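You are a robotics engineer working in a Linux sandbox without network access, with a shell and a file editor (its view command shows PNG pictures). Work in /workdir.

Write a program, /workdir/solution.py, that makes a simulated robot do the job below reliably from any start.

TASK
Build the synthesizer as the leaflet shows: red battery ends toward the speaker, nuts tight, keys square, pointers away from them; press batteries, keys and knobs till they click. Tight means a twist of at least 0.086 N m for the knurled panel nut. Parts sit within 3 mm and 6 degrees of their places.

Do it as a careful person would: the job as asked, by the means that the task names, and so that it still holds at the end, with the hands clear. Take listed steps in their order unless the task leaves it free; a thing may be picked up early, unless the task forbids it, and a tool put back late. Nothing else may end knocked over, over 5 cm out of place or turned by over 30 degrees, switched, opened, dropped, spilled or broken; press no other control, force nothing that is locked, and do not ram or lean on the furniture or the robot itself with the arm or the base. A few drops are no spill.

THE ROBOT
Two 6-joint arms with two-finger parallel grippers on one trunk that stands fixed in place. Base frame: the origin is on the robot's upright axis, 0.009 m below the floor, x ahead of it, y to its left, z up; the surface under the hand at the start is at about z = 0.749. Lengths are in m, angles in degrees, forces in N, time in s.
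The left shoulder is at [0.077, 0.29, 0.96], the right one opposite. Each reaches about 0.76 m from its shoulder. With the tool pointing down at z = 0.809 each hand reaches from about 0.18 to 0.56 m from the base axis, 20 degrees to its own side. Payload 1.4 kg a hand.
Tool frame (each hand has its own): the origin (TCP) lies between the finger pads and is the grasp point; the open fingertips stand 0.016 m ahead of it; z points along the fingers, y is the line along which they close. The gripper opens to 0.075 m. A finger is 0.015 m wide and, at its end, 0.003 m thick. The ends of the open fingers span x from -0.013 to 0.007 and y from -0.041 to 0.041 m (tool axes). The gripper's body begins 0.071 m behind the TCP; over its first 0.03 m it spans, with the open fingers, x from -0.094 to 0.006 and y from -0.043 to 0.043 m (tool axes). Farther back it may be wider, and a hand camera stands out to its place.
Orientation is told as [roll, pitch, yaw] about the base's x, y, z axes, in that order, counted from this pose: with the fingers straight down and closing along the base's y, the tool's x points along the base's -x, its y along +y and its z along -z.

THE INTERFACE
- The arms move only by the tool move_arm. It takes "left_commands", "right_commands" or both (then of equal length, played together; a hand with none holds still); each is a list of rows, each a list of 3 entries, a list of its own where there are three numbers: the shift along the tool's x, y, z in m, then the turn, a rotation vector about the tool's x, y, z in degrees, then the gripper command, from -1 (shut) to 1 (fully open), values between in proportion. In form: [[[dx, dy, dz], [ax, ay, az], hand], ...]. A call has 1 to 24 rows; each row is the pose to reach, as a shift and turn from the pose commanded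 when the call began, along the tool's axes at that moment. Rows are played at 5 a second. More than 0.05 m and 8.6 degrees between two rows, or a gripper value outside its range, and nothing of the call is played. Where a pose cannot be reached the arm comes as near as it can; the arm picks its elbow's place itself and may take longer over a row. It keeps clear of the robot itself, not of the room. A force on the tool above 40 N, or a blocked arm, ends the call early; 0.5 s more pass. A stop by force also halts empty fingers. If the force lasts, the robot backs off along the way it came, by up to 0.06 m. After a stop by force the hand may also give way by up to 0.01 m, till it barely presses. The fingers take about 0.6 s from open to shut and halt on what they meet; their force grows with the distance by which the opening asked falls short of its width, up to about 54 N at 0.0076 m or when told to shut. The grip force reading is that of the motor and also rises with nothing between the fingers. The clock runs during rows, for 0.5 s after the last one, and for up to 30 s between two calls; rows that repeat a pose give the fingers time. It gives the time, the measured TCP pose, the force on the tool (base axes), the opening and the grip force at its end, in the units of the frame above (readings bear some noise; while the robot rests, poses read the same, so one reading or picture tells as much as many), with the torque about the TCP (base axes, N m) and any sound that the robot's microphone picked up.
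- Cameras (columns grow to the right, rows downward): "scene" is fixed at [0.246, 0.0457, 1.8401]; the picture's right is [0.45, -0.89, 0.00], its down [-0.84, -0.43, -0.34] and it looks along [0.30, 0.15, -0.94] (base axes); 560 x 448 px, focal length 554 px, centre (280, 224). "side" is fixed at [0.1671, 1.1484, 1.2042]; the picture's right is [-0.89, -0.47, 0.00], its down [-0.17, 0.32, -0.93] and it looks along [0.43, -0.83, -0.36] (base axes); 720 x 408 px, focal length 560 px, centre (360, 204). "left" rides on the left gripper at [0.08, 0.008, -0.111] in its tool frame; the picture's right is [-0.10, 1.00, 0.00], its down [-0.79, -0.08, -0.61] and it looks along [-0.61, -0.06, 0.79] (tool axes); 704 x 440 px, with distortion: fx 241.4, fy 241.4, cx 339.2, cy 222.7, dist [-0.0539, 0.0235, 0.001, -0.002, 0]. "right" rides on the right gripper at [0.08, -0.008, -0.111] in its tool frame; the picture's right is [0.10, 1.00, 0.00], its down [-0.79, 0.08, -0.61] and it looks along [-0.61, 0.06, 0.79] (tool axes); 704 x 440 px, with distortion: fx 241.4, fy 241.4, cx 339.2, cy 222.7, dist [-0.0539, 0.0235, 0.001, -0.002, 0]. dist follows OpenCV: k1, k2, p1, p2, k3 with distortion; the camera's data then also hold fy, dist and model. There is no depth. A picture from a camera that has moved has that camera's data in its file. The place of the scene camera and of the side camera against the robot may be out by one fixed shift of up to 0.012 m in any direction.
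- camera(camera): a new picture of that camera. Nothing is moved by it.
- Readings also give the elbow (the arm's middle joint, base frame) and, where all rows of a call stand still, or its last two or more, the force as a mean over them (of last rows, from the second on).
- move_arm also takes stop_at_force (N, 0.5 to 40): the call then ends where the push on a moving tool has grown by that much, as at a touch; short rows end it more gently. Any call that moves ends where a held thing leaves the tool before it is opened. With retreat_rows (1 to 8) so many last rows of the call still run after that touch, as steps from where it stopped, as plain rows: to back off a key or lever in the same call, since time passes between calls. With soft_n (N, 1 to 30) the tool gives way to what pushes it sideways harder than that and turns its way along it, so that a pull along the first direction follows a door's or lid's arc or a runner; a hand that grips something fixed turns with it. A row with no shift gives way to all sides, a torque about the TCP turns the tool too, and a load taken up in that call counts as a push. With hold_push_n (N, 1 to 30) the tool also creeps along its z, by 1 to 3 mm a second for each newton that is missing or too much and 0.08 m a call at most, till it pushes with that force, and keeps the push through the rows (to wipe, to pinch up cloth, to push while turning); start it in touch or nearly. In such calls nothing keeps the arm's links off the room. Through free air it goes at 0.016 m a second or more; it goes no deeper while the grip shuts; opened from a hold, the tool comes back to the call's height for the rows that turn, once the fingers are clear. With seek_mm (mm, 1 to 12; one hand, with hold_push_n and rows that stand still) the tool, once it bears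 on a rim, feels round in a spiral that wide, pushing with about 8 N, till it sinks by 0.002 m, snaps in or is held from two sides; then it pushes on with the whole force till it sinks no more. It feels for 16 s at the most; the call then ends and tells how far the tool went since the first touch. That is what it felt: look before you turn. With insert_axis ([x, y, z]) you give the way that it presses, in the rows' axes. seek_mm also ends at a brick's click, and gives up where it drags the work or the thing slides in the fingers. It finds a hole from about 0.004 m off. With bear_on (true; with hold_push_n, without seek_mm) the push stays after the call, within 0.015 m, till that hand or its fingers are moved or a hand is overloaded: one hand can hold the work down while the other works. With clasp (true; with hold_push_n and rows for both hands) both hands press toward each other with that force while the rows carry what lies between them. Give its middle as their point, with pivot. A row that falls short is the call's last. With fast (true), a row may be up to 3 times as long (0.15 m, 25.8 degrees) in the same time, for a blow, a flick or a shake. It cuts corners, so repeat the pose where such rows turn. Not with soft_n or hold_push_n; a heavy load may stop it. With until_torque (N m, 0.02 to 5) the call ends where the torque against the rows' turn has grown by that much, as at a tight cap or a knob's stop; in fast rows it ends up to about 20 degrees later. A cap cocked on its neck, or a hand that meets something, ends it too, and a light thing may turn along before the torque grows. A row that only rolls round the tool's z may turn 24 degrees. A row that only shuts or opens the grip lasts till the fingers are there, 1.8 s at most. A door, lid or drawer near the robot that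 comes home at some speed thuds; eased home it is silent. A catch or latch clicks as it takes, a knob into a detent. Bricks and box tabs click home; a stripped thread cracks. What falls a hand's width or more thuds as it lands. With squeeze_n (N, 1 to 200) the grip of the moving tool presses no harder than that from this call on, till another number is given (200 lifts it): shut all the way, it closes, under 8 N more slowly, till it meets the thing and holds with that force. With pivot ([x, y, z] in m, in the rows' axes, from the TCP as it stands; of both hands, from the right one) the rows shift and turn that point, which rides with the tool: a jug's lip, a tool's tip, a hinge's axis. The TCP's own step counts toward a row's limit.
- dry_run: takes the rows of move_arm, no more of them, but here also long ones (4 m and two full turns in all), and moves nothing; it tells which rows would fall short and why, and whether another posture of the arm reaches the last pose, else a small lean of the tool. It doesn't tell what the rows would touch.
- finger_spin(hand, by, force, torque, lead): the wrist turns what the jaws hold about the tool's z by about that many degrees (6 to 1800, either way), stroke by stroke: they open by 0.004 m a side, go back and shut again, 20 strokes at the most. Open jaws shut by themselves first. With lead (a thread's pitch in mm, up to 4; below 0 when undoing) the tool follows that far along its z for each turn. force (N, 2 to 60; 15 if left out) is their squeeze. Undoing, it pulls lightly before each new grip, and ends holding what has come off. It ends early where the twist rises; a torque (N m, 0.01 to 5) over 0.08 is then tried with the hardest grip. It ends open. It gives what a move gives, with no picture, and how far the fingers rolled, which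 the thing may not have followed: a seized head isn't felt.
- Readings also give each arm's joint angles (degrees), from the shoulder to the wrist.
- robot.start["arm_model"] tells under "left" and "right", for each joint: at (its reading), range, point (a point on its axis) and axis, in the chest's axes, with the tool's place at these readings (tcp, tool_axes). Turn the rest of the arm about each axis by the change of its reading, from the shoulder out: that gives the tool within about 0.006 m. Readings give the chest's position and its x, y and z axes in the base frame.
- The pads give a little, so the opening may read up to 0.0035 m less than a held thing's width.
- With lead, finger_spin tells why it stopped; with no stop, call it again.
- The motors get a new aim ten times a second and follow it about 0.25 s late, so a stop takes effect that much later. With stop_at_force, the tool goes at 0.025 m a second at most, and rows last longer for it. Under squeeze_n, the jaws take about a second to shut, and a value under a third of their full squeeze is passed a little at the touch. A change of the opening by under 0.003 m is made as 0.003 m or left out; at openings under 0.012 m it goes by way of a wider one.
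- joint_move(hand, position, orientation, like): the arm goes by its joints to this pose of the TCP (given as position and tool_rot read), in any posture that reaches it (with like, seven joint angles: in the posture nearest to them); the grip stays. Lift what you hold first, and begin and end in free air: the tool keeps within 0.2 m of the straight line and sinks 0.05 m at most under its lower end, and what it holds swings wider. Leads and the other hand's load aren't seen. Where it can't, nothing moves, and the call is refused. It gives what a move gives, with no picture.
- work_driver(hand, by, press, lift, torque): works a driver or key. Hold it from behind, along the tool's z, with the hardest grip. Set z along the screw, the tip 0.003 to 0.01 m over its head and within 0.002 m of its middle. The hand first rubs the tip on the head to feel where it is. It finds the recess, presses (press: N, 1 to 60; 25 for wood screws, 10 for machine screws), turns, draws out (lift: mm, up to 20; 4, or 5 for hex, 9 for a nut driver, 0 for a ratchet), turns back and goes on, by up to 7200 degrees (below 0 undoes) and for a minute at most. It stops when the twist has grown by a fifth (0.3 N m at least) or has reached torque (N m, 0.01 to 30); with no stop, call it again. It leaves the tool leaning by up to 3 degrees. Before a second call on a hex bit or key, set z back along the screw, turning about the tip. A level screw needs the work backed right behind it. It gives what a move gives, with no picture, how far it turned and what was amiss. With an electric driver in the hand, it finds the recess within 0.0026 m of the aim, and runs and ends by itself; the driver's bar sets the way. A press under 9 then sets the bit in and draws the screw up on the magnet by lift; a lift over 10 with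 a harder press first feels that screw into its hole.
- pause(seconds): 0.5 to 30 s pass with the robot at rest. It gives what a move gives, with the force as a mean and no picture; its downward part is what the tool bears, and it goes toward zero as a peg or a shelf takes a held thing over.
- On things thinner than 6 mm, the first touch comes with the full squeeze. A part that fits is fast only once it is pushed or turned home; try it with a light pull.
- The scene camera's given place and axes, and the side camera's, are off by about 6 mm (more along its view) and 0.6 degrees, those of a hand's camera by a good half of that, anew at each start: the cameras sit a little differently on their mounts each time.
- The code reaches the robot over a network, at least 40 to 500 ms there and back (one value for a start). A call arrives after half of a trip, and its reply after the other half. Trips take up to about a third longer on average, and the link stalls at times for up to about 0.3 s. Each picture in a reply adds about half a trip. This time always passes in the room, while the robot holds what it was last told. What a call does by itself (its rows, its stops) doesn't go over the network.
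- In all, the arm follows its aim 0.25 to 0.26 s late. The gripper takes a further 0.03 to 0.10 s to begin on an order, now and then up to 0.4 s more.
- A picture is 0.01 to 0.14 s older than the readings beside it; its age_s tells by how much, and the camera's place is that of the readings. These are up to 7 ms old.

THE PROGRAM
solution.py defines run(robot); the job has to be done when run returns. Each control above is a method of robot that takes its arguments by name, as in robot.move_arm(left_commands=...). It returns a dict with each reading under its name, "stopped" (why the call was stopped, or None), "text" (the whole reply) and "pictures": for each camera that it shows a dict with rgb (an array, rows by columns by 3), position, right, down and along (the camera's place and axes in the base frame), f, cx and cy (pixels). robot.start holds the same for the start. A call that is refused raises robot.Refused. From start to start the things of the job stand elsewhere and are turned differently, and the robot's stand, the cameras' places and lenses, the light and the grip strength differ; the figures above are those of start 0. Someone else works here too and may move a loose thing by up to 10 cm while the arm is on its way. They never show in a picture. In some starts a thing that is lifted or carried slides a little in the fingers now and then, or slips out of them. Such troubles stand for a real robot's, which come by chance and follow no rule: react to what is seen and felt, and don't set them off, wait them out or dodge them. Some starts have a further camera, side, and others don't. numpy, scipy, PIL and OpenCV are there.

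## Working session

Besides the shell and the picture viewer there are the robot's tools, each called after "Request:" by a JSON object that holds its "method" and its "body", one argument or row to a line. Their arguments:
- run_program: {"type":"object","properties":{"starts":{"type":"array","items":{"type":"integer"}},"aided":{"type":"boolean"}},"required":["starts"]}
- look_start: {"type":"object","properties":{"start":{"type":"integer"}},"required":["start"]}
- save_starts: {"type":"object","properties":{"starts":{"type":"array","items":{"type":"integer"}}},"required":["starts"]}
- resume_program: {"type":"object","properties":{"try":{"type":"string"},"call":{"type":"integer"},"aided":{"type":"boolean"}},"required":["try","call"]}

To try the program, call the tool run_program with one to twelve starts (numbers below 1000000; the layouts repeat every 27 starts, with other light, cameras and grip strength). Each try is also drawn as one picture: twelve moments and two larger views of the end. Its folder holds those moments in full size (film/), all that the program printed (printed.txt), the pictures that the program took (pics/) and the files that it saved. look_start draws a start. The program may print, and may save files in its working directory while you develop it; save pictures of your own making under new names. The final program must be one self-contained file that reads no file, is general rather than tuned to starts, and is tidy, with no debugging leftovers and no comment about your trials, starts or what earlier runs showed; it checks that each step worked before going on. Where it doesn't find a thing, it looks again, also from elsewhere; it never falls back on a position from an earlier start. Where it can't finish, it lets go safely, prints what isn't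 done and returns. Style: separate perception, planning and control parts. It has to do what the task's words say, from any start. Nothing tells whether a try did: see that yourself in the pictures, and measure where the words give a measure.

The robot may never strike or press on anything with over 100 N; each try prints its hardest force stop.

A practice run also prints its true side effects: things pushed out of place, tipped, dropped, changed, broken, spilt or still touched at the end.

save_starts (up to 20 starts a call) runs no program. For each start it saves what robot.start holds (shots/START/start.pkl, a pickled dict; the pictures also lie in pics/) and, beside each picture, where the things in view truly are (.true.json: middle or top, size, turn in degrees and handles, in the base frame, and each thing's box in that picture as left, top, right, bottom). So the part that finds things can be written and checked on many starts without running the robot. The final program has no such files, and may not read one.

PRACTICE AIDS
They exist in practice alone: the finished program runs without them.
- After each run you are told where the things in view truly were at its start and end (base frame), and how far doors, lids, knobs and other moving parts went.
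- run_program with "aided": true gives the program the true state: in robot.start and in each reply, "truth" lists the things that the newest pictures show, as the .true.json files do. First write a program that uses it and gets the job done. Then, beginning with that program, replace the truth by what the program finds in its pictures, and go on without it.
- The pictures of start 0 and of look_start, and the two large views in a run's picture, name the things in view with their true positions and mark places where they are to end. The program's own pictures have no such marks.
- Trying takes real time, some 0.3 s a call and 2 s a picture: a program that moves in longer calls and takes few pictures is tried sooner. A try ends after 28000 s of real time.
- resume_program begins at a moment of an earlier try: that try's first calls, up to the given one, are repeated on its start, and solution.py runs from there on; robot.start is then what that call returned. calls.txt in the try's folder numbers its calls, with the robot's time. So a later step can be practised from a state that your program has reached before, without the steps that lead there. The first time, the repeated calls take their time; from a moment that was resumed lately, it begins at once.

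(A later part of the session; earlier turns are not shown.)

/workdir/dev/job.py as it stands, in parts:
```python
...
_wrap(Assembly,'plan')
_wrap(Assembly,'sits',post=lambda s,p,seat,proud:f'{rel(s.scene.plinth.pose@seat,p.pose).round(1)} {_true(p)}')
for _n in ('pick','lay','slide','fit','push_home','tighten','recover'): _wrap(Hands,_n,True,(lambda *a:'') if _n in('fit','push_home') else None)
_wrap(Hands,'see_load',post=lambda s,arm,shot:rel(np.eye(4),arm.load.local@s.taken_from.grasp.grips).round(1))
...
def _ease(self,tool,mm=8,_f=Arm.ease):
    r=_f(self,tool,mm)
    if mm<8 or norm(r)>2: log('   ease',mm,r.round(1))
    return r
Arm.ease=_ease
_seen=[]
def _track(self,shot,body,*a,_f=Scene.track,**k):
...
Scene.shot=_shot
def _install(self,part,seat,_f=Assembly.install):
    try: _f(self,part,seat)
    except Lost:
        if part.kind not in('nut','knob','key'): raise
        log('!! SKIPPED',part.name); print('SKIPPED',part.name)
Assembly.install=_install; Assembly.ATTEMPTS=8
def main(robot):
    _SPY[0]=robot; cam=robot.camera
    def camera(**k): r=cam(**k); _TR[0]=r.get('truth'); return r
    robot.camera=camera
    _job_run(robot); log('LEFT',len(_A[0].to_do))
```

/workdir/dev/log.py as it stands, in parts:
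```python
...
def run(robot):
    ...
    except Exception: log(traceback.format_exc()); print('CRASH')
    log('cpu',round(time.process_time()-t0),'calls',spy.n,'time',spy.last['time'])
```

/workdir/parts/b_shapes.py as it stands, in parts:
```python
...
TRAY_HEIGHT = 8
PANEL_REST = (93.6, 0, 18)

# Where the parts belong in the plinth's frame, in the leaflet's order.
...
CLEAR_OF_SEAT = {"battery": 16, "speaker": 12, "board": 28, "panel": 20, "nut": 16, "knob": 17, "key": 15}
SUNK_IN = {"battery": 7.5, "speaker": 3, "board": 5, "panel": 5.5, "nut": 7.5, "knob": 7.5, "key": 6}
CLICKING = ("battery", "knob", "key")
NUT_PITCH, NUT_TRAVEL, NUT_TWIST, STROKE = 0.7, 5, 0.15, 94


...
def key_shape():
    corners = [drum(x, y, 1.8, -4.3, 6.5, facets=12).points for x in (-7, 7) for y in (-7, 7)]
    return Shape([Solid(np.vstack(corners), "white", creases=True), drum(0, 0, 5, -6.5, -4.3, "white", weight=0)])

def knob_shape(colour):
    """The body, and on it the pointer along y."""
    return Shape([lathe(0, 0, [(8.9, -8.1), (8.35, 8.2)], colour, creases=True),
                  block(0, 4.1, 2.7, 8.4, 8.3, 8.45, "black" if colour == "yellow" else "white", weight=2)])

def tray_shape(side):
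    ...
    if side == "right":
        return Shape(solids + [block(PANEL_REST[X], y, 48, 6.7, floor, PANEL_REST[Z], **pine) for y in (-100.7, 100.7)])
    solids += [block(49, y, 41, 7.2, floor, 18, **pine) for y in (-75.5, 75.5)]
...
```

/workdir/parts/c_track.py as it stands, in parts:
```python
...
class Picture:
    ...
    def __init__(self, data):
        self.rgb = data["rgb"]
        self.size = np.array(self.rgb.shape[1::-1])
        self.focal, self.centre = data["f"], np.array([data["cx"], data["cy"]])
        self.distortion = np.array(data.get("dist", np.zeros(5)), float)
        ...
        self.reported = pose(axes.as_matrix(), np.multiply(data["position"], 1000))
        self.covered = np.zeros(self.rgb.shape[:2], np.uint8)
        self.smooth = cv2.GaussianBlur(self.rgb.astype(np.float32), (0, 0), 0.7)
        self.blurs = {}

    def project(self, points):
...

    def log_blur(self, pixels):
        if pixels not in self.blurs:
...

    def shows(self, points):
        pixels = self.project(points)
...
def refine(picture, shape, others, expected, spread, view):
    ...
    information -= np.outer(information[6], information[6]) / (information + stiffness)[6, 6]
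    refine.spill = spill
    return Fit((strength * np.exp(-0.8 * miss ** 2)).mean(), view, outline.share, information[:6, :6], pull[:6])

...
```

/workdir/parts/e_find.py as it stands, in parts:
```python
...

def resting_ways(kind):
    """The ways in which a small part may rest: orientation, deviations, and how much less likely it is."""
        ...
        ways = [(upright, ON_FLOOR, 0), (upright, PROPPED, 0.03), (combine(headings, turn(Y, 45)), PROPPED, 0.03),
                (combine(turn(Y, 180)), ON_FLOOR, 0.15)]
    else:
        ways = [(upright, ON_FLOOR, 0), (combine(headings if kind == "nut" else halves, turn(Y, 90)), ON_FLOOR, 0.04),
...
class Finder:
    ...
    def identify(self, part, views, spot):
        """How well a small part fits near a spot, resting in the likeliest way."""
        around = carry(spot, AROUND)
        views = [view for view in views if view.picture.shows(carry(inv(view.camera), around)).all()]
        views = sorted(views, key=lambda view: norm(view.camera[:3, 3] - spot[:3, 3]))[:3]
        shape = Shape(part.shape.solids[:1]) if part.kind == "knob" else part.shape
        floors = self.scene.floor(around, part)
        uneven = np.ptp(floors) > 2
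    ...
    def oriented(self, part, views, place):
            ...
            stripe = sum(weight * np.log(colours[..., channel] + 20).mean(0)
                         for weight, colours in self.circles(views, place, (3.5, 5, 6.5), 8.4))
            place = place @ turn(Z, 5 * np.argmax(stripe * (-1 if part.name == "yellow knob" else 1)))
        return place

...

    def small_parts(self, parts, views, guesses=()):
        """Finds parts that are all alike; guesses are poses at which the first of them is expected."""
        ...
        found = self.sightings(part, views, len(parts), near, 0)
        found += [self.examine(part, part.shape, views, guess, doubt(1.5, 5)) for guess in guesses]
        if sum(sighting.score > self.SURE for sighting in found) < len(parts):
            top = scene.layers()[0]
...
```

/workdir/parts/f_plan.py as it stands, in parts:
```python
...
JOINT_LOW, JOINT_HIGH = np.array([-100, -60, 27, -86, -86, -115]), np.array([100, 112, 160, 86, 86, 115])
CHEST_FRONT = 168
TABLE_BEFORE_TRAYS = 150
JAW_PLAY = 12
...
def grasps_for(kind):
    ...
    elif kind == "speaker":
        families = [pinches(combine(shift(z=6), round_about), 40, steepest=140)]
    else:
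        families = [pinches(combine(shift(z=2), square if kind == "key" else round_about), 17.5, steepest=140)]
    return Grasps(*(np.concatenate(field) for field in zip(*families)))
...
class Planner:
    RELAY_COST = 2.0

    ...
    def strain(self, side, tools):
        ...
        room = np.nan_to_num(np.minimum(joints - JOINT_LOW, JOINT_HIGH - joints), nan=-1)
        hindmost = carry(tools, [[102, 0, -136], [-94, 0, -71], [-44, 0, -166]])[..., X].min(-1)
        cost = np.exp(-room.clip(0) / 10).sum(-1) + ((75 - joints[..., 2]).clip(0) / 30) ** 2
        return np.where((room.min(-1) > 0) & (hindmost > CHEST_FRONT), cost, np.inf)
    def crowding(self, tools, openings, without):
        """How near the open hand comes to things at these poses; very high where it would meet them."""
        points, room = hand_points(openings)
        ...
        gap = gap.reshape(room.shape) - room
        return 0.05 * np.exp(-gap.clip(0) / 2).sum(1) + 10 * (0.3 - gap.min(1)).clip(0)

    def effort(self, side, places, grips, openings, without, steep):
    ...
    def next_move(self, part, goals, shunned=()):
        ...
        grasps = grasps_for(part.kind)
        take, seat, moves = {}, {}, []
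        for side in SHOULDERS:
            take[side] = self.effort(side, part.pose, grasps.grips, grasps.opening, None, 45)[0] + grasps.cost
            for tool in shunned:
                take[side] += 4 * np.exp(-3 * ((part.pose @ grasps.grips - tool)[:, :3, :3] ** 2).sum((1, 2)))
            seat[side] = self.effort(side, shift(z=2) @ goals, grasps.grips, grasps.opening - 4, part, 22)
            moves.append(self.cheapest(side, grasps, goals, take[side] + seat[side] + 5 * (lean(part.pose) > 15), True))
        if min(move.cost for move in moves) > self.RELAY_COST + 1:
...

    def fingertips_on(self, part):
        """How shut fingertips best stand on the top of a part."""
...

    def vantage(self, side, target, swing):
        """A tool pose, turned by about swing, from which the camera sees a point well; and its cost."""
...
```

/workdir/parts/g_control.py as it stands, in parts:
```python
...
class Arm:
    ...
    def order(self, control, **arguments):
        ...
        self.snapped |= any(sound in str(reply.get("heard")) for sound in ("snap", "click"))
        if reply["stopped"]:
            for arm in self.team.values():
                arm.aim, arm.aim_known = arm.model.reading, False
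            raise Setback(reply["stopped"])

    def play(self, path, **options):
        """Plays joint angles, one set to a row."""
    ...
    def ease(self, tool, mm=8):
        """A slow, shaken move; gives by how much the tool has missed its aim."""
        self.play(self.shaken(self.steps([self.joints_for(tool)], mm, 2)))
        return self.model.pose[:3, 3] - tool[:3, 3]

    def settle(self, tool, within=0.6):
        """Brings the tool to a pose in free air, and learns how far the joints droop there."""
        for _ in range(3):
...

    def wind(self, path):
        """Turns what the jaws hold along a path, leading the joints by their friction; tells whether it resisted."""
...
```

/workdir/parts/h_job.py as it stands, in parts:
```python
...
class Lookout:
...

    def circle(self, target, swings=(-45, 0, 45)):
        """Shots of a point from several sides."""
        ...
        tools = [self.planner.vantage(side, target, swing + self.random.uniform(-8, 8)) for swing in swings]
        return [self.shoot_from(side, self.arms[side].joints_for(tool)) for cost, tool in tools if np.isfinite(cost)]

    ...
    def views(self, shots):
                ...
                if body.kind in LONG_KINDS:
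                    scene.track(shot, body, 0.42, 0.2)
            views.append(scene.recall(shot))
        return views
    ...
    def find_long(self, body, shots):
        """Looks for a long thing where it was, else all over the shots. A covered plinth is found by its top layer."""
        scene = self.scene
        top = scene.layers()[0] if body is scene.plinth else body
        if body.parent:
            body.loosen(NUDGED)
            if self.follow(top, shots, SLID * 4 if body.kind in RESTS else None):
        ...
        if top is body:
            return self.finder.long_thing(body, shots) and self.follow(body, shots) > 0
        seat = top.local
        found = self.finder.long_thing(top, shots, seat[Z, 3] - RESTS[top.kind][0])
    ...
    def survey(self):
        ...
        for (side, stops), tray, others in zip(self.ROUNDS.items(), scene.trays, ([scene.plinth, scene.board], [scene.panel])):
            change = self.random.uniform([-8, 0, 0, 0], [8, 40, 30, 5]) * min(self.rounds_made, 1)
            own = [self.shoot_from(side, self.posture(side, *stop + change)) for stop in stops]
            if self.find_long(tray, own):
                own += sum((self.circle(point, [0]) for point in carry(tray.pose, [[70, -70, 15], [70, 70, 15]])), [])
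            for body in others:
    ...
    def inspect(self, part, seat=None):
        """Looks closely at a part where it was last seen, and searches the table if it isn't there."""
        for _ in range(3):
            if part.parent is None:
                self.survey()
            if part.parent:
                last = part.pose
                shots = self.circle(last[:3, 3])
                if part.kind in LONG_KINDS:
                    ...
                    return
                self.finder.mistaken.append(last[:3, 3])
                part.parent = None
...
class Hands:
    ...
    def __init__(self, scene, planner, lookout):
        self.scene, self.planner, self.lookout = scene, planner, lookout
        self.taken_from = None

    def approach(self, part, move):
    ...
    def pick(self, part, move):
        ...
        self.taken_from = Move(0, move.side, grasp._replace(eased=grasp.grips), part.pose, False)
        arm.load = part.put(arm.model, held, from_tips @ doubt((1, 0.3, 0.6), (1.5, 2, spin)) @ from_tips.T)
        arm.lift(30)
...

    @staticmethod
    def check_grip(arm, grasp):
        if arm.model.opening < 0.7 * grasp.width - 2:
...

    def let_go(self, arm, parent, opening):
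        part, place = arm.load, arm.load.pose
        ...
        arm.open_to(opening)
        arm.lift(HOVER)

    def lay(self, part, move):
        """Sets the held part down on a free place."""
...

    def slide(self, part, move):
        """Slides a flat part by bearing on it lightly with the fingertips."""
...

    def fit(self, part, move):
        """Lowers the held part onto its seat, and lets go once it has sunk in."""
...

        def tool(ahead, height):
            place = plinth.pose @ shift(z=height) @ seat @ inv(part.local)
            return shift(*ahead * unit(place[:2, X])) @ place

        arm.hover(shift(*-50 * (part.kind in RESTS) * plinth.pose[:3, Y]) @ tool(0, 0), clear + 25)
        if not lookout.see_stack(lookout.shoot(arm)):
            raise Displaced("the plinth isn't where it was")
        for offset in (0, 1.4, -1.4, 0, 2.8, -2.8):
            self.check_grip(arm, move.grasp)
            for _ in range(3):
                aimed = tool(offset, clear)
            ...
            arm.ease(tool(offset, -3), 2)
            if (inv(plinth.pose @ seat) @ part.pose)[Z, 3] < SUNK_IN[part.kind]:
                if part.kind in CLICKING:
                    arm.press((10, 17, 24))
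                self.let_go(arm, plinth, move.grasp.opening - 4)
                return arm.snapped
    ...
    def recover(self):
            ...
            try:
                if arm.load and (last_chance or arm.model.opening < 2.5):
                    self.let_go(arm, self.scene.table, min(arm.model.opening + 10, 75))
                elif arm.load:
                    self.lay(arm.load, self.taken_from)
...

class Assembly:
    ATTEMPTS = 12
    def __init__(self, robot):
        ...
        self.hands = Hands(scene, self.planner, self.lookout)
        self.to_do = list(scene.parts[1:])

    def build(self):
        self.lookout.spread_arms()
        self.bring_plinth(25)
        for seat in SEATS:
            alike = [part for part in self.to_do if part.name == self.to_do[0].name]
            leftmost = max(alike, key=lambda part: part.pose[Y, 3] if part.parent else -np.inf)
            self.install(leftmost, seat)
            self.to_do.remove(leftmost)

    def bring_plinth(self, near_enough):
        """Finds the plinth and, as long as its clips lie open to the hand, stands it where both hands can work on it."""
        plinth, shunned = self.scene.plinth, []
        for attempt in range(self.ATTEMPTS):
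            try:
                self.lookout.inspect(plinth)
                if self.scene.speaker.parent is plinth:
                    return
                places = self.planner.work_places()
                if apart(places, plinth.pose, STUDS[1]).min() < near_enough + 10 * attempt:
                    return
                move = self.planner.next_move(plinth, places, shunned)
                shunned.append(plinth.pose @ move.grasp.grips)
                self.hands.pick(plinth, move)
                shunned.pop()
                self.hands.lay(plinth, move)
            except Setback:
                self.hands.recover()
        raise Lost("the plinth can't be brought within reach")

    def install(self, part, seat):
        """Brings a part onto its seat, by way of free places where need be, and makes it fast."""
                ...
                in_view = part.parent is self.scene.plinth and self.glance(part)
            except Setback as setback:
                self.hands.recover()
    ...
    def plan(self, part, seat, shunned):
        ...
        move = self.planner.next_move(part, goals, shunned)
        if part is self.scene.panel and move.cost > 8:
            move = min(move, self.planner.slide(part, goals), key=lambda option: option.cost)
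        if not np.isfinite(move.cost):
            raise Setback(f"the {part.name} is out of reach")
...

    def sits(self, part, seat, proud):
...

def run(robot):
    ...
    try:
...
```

```bash
cd /workdir && cat > /tmp/e.py <<'E'
exec(open('tools/ed.py').read())
ed('c_track', "    refine.spill = spill\n", "")
ed('b_shapes',
 'PANEL_REST = (93.6, 0, 18)\n', 'PANEL_REST = 100.7\n',
 'block(PANEL_REST[X], y, 48, 6.7, floor, PANEL_REST[Z], **pine) for y in (-100.7, 100.7)', 'block(93.6, y, 48, 6.7, floor, 18, **pine) for y in (-PANEL_REST, PANEL_REST)',
 'drum(x, y, 1.8, -4.3, 6.5, facets=12).points for x in (-7, 7) for y in (-7, 7)', 'drum(x, y, 1.85, -4.4, 6.6, facets=12).points for x in (-7.1, 7.1) for y in (-7.1, 7.1)',
 'drum(0, 0, 5, -6.5, -4.3, "white"', 'drum(0, 0, 5, -6.5, -4.4, "white"',
 '[(8.9, -8.1), (8.35, 8.2)]', '[(8.7, -8), (8.15, 7.9)]',
 'block(0, 4.1, 2.7, 8.4, 8.3, 8.45,', 'block(0, 4, 2.65, 8.2, 8, 8.15,',
 '"knob": 7.5, "key": 6}', '"knob": 5, "key": 5}')
ed('e_find',
 '(3.5, 5, 6.5), 8.4))\n            place = place @ turn(Z, 5 * np.argmax(stripe * (-1 if part.name == "yellow knob" else 1)))\n',
 '(3.5, 5, 6.5), 8.1))\n            place = place @ turn(Z, 5 * np.argmax(stripe * (-1 if part.name == "yellow knob" else 1)))\n'
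 '            place = self.examine(part, part.shape, views, place, doubt(0.3, (0.3, 0.3, 6))).place\n',
 '''        around = carry(spot, AROUND)
        views = [view for view in views if view.picture.shows(carry(inv(view.camera), around)).all()]
        views = sorted(views, key=lambda view: norm(view.camera[:3, 3] - spot[:3, 3]))[:3]
''', '''        views = nearest_views(views, spot[:3, 3])
''',
 'floors = self.scene.floor(around, part)', 'floors = self.scene.floor(spot[:3, 3] + AROUND, part)',
 'def resting_ways(kind):', '''def nearest_views(views, point):
    """The three nearest of the views that show a point with its surroundings."""
    views = [view for view in views if view.picture.shows(carry(inv(view.camera), point + AROUND)).all()]
    return sorted(views, key=lambda view: norm(view.camera[:3, 3] - point))[:3]


def resting_ways(kind):''',
 '(combine(turn(Y, 180)), ON_FLOOR, 0.15)]\n    else', '(combine(headings, turn(Y, 90)), ON_FLOOR, 0.1), (combine(turn(Y, 180)), ON_FLOOR, 0.15)]\n    else',
 '''        found += [self.examine(part, part.shape, views, guess, doubt(1.5, 5)) for guess in guesses]
''', '''        found += [self.confirm(part, views, guess) for guess in guesses]
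''',
 '    def small_parts(self', '''    def confirm(self, part, views, guess):
        """How well a part fits where it is expected; that counts for more than a fit elsewhere."""
        views = nearest_views(views, guess[:3, 3])
        score, place, spread = self.examine(part, part.shape, views, guess, doubt(1.5, (3, 3, 6), guess))
        return Sighting(1.2 * score, self.oriented(part, views, place) if part.kind == "knob" else place, spread)

    def neighbours(self, part, views):
        """Brings up to date where the small parts around a part lie."""
        scene = self.scene
        for other in scene.known(part):
            was, gap = other.local, part.shape.distance(carry(inv(part.pose), other.pose[:3, 3]), 50)[0]
            if other.kind not in LONG_KINDS and other.parent is scene.table and gap < 50:
                score, place, _ = self.confirm(other, views, other.pose)
                if score > self.SURE:
                    other.local = inv(scene.table.pose) @ place
                elif nearest_views(views, place[:3, 3]) and not self.small_parts([other], views):
                    other.put(scene.table, was, doubt(*ON_FLOOR, was))

    def small_parts(self''')
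ed('f_plan',
 'CHEST_FRONT = 168\n', 'CHEST_FRONT = 172\nINWARD_SWING = 67\n',
 'pinches(combine(shift(z=6), round_about), 40, steepest=140)', 'pinches(combine(shift(z=4.5), round_about), 40, steepest=150, overlap=2.5)',
 'pinches(combine(shift(z=2), square if kind == "key" else round_about), 17.5, steepest=140)', 'pinches(square if kind == "key" else round_about, 17.5, steepest=150, overlap=2.5)',
 'RELAY_COST = 2.0', 'RELAY_COST = 1.8',
 ('        hindmost = carry(', '        cost = np.exp(-room'), '''        room[..., 0] = np.minimum(room[..., 0], 3 * (INWARD_SWING + joints[..., 0] * np.sign(SHOULDERS[side][Y])))
        corners = [[102, 20, -136], [102, -20, -136], [-94, 43, -71], [-94, -43, -71], [-44, 0, -166]]
        hindmost = carry(inv(self.scene.arms[side].askew) @ tools, corners)[..., X].min(-1)
''',
 'very high where it would meet them."""', 'inf where more than a fingertip would meet them."""',
 '        return 0.05 * np.exp(-gap.clip(0) / 2).sum(1) + 10 * (0.3 - gap.min(1)).clip(0)\n',
 '''        cost = 0.05 * np.exp(-gap.clip(0) / 2).sum(1) + 10 * (0.3 - gap.min(1)).clip(0)
        return np.where(((gap < 0) & (room > 1)).any(1), np.inf, cost)
''',
 '''        take, seat, moves = {}, {}, []
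''', '''        take, seat, moves = {}, {}, []
        steep = 22 if part.shape.radius > 20 else 14
''',
 '''grasps.opening - 4, part, 22)
            moves.append(self.cheapest(side, grasps, goals''', '''grasps.opening - 4, part, steep)
            moves.append(self.cheapest(side, grasps, goals''',
 ('    def slide(self', '    def fingertips_on'), '''    def drag(self, part):
        """How a corner of the shut fingertips, set into a hole, swings one end of the panel nearer on its rests."""
        grasps, moves = grasps_for(part.kind), []
        for side, shoulder in SHOULDERS.items():
            end, edge = np.sign(carry(inv(part.pose), shoulder)[0, :2])
            pivot = shift(-end * PANEL_REST)
            swung = combine(part.pose, pivot, turn(Z, end * edge * np.array([0, 7, 14])), inv(pivot))
            x, y = np.transpose([hole for hole in [*KEY_PLACES, *KNOB_PLACES.values()] if hole[X] * end > 50])
            places = combine(shift(x, y, 3), turn(Z, range(0, 360, 15)))
            touches = pinches(places, 0, 1.5 * (places[:, Y, 3] * edge > 0), overlap=0, play=0)
            touches = touches._replace(grips=touches.grips @ shift(5.3 * np.sign(touches.grips[:, Z, X].round(3))))
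            cost = self.effort(side, swung[:2], touches.grips, 0, part, 60).sum(0) + touches.cost
            take = self.effort(side, swung[1:], grasps.grips, grasps.opening, part, 45) + grasps.cost
            moves.append(self.cheapest(side, touches, swung[1:], cost[None] + take.min(1).clip(0, 15).mean(), False))
        return min(moves, key=lambda move: move.cost)

''',
 ('    def vantage(self', '    @staticmethod\n    def cheapest'), '''    def vantage(self, side, target, swing, slant):
        """A tool pose from which the camera sees a point well, about that far aside and off the vertical; and its cost."""
        height = max(self.scene.table.pose[Z, 3] + 100, target[Z] + 65)
        above = shift(*target[:2], height) @ turn(Z, heading(target - SHOULDERS[side]))
        x, y = np.mgrid[-240:61:20, -100:101:20].reshape(2, -1)
        tools = combine(above, shift(x, y), turn(Z, range(-80, 81, 20)), turn(Y, range(-32, 9, 8)), FINGERS_DOWN)
        tools = np.vstack([tools, combine(above, shift(x, y), turn(Y, [-30, -15]), turn(Z, [-45, 45]), FINGERS_DOWN)])
        cameras = tools @ self.scene.mounts[side]
        seen = carry(inv(cameras), target)[:, 0]
        wanted = (above @ turn(Z, swing) @ turn(Y, -slant))[:3, Z]
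        cost = (self.strain(side, tools) + norm(seen, axis=1) / 100 + 3 * norm(unit(cameras[:, :3, 3] - target) - wanted, axis=1)
                + 2 * norm(unit(seen)[:, :2] - [0, -0.35], axis=1) + 20 * (abs(unit(seen)[:, Y] + 0.36) - 0.16).clip(0))
        return cost.min(), tools[cost.argmin()]

''')
ed('g_control',
 '''        if reply["stopped"]:
            for arm in self.team.values():
                arm.aim, arm.aim_known = arm.model.reading, False
            raise Setback(reply["stopped"])
''', '''        if reply["stopped"] or any(words in reply["text"] for words in ("leant on", "robot's body")):
            for arm in self.team.values() if reply["stopped"] else [self]:
                arm.aim, arm.aim_known = arm.model.reading, False
            raise Setback(reply["stopped"] or "something is in the arm's way")
''',
 '    def wind(self, path):', '''    def pull(self, start, end, force):
        """Draws the fingertips from one pose to another while they bear down with a force."""
        bearing = self.yielding(-force * UP)
        pulling = self.yielding(0.6 * force * unit(end[:3, 3] - start[:3, 3]))
        self.play(self.steps([self.joints_for(start) + bearing], 6, 2))
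        self.play(self.shaken(self.steps([self.joints_for(end) + bearing + pulling], 3, 2), 1))
        self.play(self.steps([self.model.reading + self.droop], 12, 4))

    def wind(self, path):''')
ed('h_job',
 ('    def circle(self', '        return [self.shoot_from(side, self.arms'), '''    def circle(self, target, slant, swings=(-52, 0, 52)):
        """Shots of a point from several sides."""
        side = min(SHOULDERS, key=lambda side: norm(target - SHOULDERS[side]) - 60 * (side == self.active))
        tools = [self.planner.vantage(side, target, swing + self.random.uniform(-8, 8), slant) for swing in swings]
''',
 '                    scene.track(shot, body, 0.42, 0.2)\n', '                    scene.track(shot, body, 0.42, 0.2, 4 * NUDGED if body.kind == "tray" else None)\n',
 '            return self.finder.long_thing(body, shots) and self.follow(body, shots) > 0\n',
 '''            rises = (0, 30) if body.kind in RESTS else (0,)
            return any(self.finder.long_thing(body, shots, rise) and self.follow(body, shots) for rise in rises)
''',
 'uniform([-8, 0, 0, 0], [8, 40, 30, 5])', 'uniform([-8, -20, 0, 0], [8, 0, 25, 5])',
 'self.circle(point, [0])', 'self.circle(point, 17, [0])',
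 ('                shots = self.circle(last[:3, 3])', '                self.finder.mistaken.append(last'), '''                shots = self.circle(last[:3, 3], 17 if part.kind in LONG_KINDS else 36)
                if part.kind in LONG_KINDS:
                    found = self.find_long(part, shots)
                    views = [scene.recall(shot) for shot in shots]
                else:
                    scene.plinth.loosen(0.2 * NUDGED)
                    views, home = self.views(shots), scene.plinth.pose @ seat
                    found = self.finder.small_parts([part], views, [home] * int(apart(home, last, 0) < 60))
                scene.catch_up()
                if found:
                    return self.finder.neighbours(part, views)
''',
 '''        for _ in range(3):
            if part.parent is None:
                self.survey()''', '''        scene = self.scene
        for _ in range(3):
            if part.parent is None:
                self.survey()''',
 '        self.taken_from = None\n', '        self.taken_from = self.as_taken = None\n',
 ('        arm.load = part.put(arm.model, held', '    def let_go'), '''        self.as_taken = held, from_tips @ doubt((1.8, 0.3, 0.7), (1.2, 1.5, spin)) @ from_tips.T
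        arm.load = part.put(arm.model, *self.as_taken)
        arm.lift(30)
        self.check_grip(arm)

    def holds(self, arm):
        return arm.model.opening > 0.7 * self.taken_from.grasp.width - 2

    def check_grip(self, arm):
        if not self.holds(arm):
            raise Setback(f"the {arm.load.name} has slipped out")

    def see_load(self, arm, shot):
        """Finds how the load sits in the fingers: as it was taken, or slid from there."""
        part, last = arm.load, arm.load.local
        slid = doubt((2.5, 0.3, 2), (3, 8, 4), last)
        if not self.scene.track(shot, part.put(arm.model, *self.as_taken), 0.4, leeway=slid):
            part.local = last

''',
 ('    def slide(self', '    def fit(self'), '''    def drag(self, part, move):
        """Drags a flat part along with the fingertips."""
        arm, grip = self.approach(part, move), move.grasp.grips
        arm.ease(shift(z=-5) @ part.pose @ grip, 3)
        arm.pull(part.pose @ grip, move.goal @ grip, 4)
        part.put(self.scene.table, inv(self.scene.table.pose) @ move.goal, NUDGED)
        arm.lift(HOVER)

''',
 '''        arm.hover(shift(*-50 * (part.kind in RESTS) * plinth.pose[:3, Y]) @ tool(0, 0), clear + 25)
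''', '''        # A long part first stays beside the plinth, where it doesn't hide it from the camera.
        aside = plinth.pose[:3, Y] * (part.kind in RESTS)
        arm.hover(shift(*aside * (-45 if aside @ tool(0, 0)[:3, X] > 0.3 else 45)) @ tool(0, 0), clear + 25)
''',
 '            self.check_grip(arm, move.grasp)\n', '            self.check_grip(arm)\n',
 ('            if (inv(plinth.pose @ seat) @ part.pose)[Z, 3] < SUNK', '                self.let_go(arm, plinth'), '''            if part.kind in CLICKING and height() < SUNK_IN[part.kind] + 1.5:
                arm.press((10, 17, 24))
            if arm.snapped or height() < SUNK_IN[part.kind]:
''',
 '''        def tool(ahead, height):
            place = plinth.pose @ shift(z=height) @ seat @ inv(part.local)
            return shift(*ahead * unit(place[:2, X])) @ place
''', '''        def tool(ahead, above):
            place = plinth.pose @ shift(z=above) @ seat @ inv(part.local)
            return shift(*ahead * unit(place[:2, X])) @ place

        def height():
            return (inv(plinth.pose) @ part.pose - seat)[Z, 3]
''',
 ('                if arm.load and (last_chance', '                elif arm.load:'), '''                if arm.load and not last_chance:
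                    arm.play([arm.aim] * 4)
                if arm.load and (last_chance or not self.holds(arm)):
                    arm.load.put(self.scene.table, flat_under(arm.load.pose) @ shift(z=10 * (arm.load.kind != "plinth")), NUDGED)
                    arm.open_to(min(arm.model.opening + 10, 75))
                    arm.lift(20)
''',
 ('        self.to_do = list(scene.parts[1:])', '    def bring_plinth'), '''        self.to_do = list(scene.parts[1:])
        self.drags = 0

    def build(self):
        self.lookout.spread_arms()
        self.bring_plinth(25)
        done = []
        for seat in SEATS:
            alike = [part for part in self.to_do if part.name == self.to_do[0].name]
            leftmost = max(alike, key=lambda part: part.pose[Y, 3] if part.parent else -np.inf)
            self.install(leftmost, seat)
            done.append((leftmost, seat))
        for part, seat in self.amiss(done):
            self.to_do.append(part)
            self.install(part, seat, True)

    def amiss(self, done):
        """A last look over the work; gives the parts on the panel that don't show on their seats."""
        plinth, lookout, wrong = self.scene.plinth, self.lookout, []
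        views = lookout.views(sum((lookout.circle(point, 25, (-40, 40)) for point in carry(plinth.pose, [[-60, 0, 60], [60, 0, 60]])), []))
        for part, seat in done:
            if part.kind in ON_STEMS:
                score, place, _ = lookout.finder.confirm(part, views, part.pose)
                if score < Finder.LEAST or not sits(part.kind, inv(plinth.pose @ seat) @ place, 3):
                    wrong.append((part, seat))
        self.scene.catch_up()
        return wrong

''',
 ('    def install(self', '            except Setback as setback'), '''    def install(self, part, seat, fast=False):
        """Brings a part onto its seat, by way of free places where need be, and makes it fast."""
        plinth, shunned, in_view, efforts = self.scene.plinth, [], False, 0

        def seated(proud):
            return sits(part.kind, inv(plinth.pose @ seat) @ part.pose, proud)

        for _ in range(self.ATTEMPTS):
            move = None
            try:
                if not in_view:
                    self.lookout.inspect(part, seat)
                if seated(SUNK_IN[part.kind]):
                    home = fast and (part.kind in CLICKING or efforts > 1)
                    if home or seated(2.5) and (fast or efforts > 2 or part.kind not in (*CLICKING, "nut")):
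                        self.to_do.remove(part.put(plinth, seat, doubt(0.3, 0.15)))
                        return
                    part.put(plinth, inv(plinth.pose) @ part.pose, doubt(0.5, 0.5))
                    fast = self.hands.tighten(part, seat) if part.kind == "nut" else self.hands.push_home(part)
                    part.local[:3, 3], efforts = seat[:3, 3], efforts + 1
                else:
                    move, fast = self.plan(part, seat, shunned), False
                    tried = part.pose @ move.grasp.grips
                    if move.grasp.width == 0:
                        self.hands.drag(part, move)
                    else:
                        self.hands.pick(part, move)
                        fast = self.hands.fit(part, move) if move.final else self.hands.lay(part, move)
                in_view = part.parent is plinth and self.glance(part) and seated(SUNK_IN[part.kind])
''',
 '''        if part is self.scene.panel and move.cost > 8:
            move = min(move, self.planner.slide(part, goals), key=lambda option: option.cost)
''', '''        if part is self.scene.panel and move.cost > 8 + 2 * self.drags:
            drag = self.planner.drag(part)
            if np.isfinite(drag.cost):
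                move, self.drags = drag, self.drags + 1
''',
 '''                arm.lift(HOVER)
                return
            rise''', '''                arm.lift(HOVER)
                return True
            rise''',
 ('\n    def sits(self', '\ndef run(robot)'), '\n',
 'class Assembly:', '''def sits(kind, miss, proud):
    """Whether a part that is off its seat by this pose stands square on it, at most that much too high."""
    askew = abs(wrapped(heading(miss[:3, X]), {"speaker": 1, "nut": 1, "key": 90}.get(kind, 360)))
    tilt = abs(np.degrees(miss[Z, X])) if kind == "battery" else lean(miss)
    aside, steepest = (3, 3) if kind in RESTS else (5.5, 14) if kind in ON_STEMS else (4, 8)
    return norm(miss[:2, 3]) < aside and -5 < miss[Z, 3] < proud and askew < 6 and tilt < steepest


class Assembly:''')
ed('b_shapes','CLICKING = ("battery", "knob", "key")\n','CLICKING = ("battery", "knob", "key")\nON_STEMS = ("nut", "knob", "key")\n')
ed('dev/job',
 ("_wrap(Assembly,'sits'", "for _n in ('pick'"), '''def sits(kind,miss,proud,_f=sits):
    r=_f(kind,miss,proud); import sys; p=sys._getframe(1).f_locals['part']; log(f'   sits {r} {rel(np.eye(4),miss).round(1)} {_true(p)}'); return r
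_wrap(Assembly,'amiss',True)
''',
 "'slide'","'drag'",
 "def _install(self,part,seat,_f=Assembly.install):\n    try: _f(self,part,seat)", "def _install(self,part,seat,*a,_f=Assembly.install):\n    try: _f(self,part,seat,*a)",
 "print('SKIPPED',part.name)", "print('SKIPPED',part.name); self.to_do.remove(part); part.parent=part.parent or self.scene.table",
 "    def camera(**k): r=cam(**k);", "    def camera(**k):\n        if robot.last['time']>_CAP: raise KeyError('TIME')\n        r=cam(**k);",
 "_seen=[]","_CAP=2900",
 "    if mm<8 or norm(r)>2: log('   ease',mm,r.round(1))", '''    import sys; L=sys._getframe(1).f_locals
    if mm<8 or norm(r)>2: log('   ease',mm,r.round(1),f"o{L['offset']}" if 'offset' in L else '')''')
E
python /tmp/e.py && python build.py log job && cat > /tmp/t.py <<'E'
exec(open('/workdir/tools/plan0.py').read().split("if __name__")[0])
for i in (6,20,13,17,11,22,9,16):
    sc=scene_from_truth(i); pl=Planner(sc); sc.plinth.local=shift(310,150,0)@turn(Z,-90); sc.board.put(sc.plinth,SEATS[3],doubt(1,1)); out=[]; t0=time.time()
    for k in range(4):
        m=pl.next_move(sc.panel,combine(sc.plinth.pose,SEATS[4])); out.append(say(sc,sc.panel,m))
        if m.cost<8+2*k: break
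        m=pl.drag(sc.panel); out.append('D '+say(sc,sc.panel,m)); sc.panel.local=inv(sc.table.pose)@m.goal
    print(i,' | '.join(out),round(time.time()-t0))
L=Lookout(None,sc,pl)
for side,st in L.ROUNDS.items():
    J=np.array([L.posture(side,*np.add(s,c)) for s in st for c in itertools.product((-8,8),(-20,0),(-10,35),(0,5))]); print(J.min(0),J.max(0))
for tg in ([260,-110,8],[330,0,8],[450,0,16],[560,-50,16],[620,-100,16],[310,150,63],[540,620,12]):
    tg=carry(sc.table.pose,tg)[0]; side=min(SHOULDERS,key=lambda s:norm(tg-SHOULDERS[s])); out=[]; t0=time.time()
    for sw in (-52,0,52):
        c,T=pl.vantage(side,tg,sw,36); C=T@sc.mounts[side]; d=tg-C[:3,3]; out.append(f"{c:.1f} d{norm(d):.0f} az{wrapped(heading(d)-heading(tg-SHOULDERS[side])):.0f} sl{np.degrees(np.arccos(-unit(d)[2])):.0f} {unit(carry(inv(C),tg)[0])[:2]}")
    print(tg[:2],*out,f'{time.time()-t0:.1f}')
E
python /tmp/t.py
```

```text
2149 lines
6 lF 58.5 t50 w58 x-77 | D lr 5.3 t45 w0 x-59 | lF 10.0 t45 w58 x-78 | D lr 3.4 t45 w0 x-59 | lF 6.9 t40 w58 x-38 2
20 lF inf t50 w58 x-97 | D lr 6.1 t45 w0 x-59 | lF 10.5 t25 w58 x-79 | D lr 3.6 t45 w0 x-59 | lF 7.0 t40 w58 x-58 2
13 lF 17.2 t50 w58 x-97 | D lr 4.5 t45 w0 x-59 | lF 8.8 t45 w58 x-58 1
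17 rF 13.5 t50 w58 x57 | D rr 3.4 t40 w0 x59 | rF 7.0 t30 w58 x58 1
11 lF 11.7 t35 w58 x-98 | D rr 4.3 t40 w0 x59 | rF 8.7 t30 w58 x78 1
22 rF 44.2 t13 w58 x99 | D rr 2.7 t35 w0 x59 | rF 5.3 t25 w58 x39 1
9 rF 53.3 t41 w58 x-2 | D rr 3.2 t35 w0 x59 | rF 5.8 t25 w58 x39 1
16 rF 52.4 t36 w58 x18 | D rr 3.2 t35 w0 x59 | rF 5.8 t25 w58 x39 1
[-58.    -2.44  30.19  45.71  -0.    -0.  ] [ 58.    49.34 128.15  85.46   0.     0.  ]
[-18.    -6.88  30.19  45.71  -0.    -0.  ] [ 53.    49.34 132.44  85.46   0.     0.  ]
[ 260. -110.] 3.3 d214 az-70 sl17 [ 0.02 -0.36] 2.9 d209 az24 sl31 [ 0.01 -0.38] 2.5 d217 az51 sl35 [ 0.07 -0.32] 0.0
[330.   0.] 2.4 d183 az-51 sl38 [-0.1  -0.52] 2.3 d200 az-4 sl36 [-0.02 -0.43] 2.3 d200 az56 sl36 [-0.02 -0.43] 0.0
[450.   0.] 2.3 d190 az-50 sl36 [ 0.12 -0.45] 2.2 d193 az-4 sl37 [-0.02 -0.41] 2.3 d175 az51 sl39 [-0.09 -0.51] 0.0
[560. -50.] 3.1 d208 az-38 sl49 [-0.   -0.36] 2.5 d187 az-6 sl36 [ 0.02 -0.51] 3.0 d199 az38 sl46 [-0.05 -0.4 ] 0.0
[ 620. -100.] 3.6 d206 az-22 sl43 [-0.08 -0.34] 2.9 d212 az9 sl43 [-0.1  -0.42] 3.4 d207 az27 sl41 [ 0.09 -0.33] 0.0
[310. 150.] 2.1 d170 az-52 sl38 [-0.1 -0.4] 2.0 d166 az-5 sl36 [-0.03 -0.43] 2.0 d169 az50 sl37 [-0.09 -0.41] 0.0
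[540. 620.] 3.2 d208 az-27 sl40 [-0.1  -0.34] 2.6 d201 az5 sl40 [-0.07 -0.47] 3.3 d207 az21 sl42 [ 0.08 -0.36] 0.0
```

```bash
cd /workdir && cat > /tmp/e.py <<'E'
exec(open('tools/ed.py').read())
ed('g_control',
 ('        if reply["stopped"] or any(words', '    def play(self'), '''        if reply["stopped"]:
            for arm in self.team.values():
                arm.aim, arm.aim_known = arm.model.reading, False
            raise Setback(reply["stopped"])

''',
 '''mm, 2)))
        return self.model.pose''', '''mm, 2)))
        if any(words in self.scene.readings["text"] for words in ("leant on", "robot's body")):
            self.aim_known = False
            raise Setback("something is in the arm's way")
        return self.model.pose''')
ed('c_track',
 '''        self.rgb = data["rgb"]
        self.size = np.array(self.rgb.shape[1::-1])
''','''        self.smooth = cv2.GaussianBlur(data["rgb"].astype(np.float32), (0, 0), 0.7)
        self.size = np.array(self.smooth.shape[1::-1])
''',
 '''        self.covered = np.zeros(self.rgb.shape[:2], np.uint8)
        self.smooth = cv2.GaussianBlur(self.rgb.astype(np.float32), (0, 0), 0.7)
        self.blurs = {}
''','''        self.covered = np.zeros(self.smooth.shape[:2], np.uint8)
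''',
 ('    def log_blur','    def shows'),'''    @functools.lru_cache(maxsize=12)
    def log_blur(self, pixels):
        return cv2.GaussianBlur(cv2.log(self.smooth + 25), (0, 0), pixels)

''')
ed('tools/lib',"def draw(","Picture.rgb=property(lambda s:s.smooth.clip(0,255).astype(np.uint8))\ndef draw(")
ed('dev/log',"log('cpu',","import resource; log('mem',resource.getrusage(resource.RUSAGE_SELF).ru_maxrss//1024,'cpu',")
E
python /tmp/e.py && python build.py log job && cat > /tmp/t.py <<'E'
exec(open('/workdir/tools/st.py').read().split("if __name__")[0])
import resource
mem=lambda:resource.getrusage(resource.RUSAGE_SELF).ru_maxrss//1024
print(mem()); r=Run('017_start20'); print(mem()); ns=list(r.S)[:20]; r.at(list(r.S)[23]); sc=r.sc; S=[r.shot(k) for k in ns]; print(mem()); t0=time.time()
Lk=Lookout(None,sc,None); V=Lk.views(S); print(mem(),time.time()-t0)
for nm in LOOKS:
    a=[p for p in sc.parts if p.name==nm and p.kind not in LONG_KINDS]
    if a: Lk.finder.small_parts(a,V)
print(mem(),time.time()-t0); del S,V
pl=Planner(sc)
for b in sc.nuts[:1]+sc.keys[:1]+[sc.speaker]:
    m=pl.next_move(b,combine(sc.plinth.pose,SEATS[5],SYMMETRIES[b.kind])); print(m.cost,mem(),time.time()-t0)
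E
python /tmp/t.py
```

```text
2149 lines
81
186
264
325 2.0376644134521484
356 16.66662836074829
0.3583405382851018 387 17.028730154037476
3.28457795297828 387 17.20786738395691
0.47109361993973964 387 17.473111629486084
```

```bash
cd /workdir && free -m; rm -rf runs/00* runs/01[0-5]*
```

```text
               total        used        free      shared  buff/cache   available
Mem:            3984         349        3000          13         861        3634
Swap:              0           0           0
```

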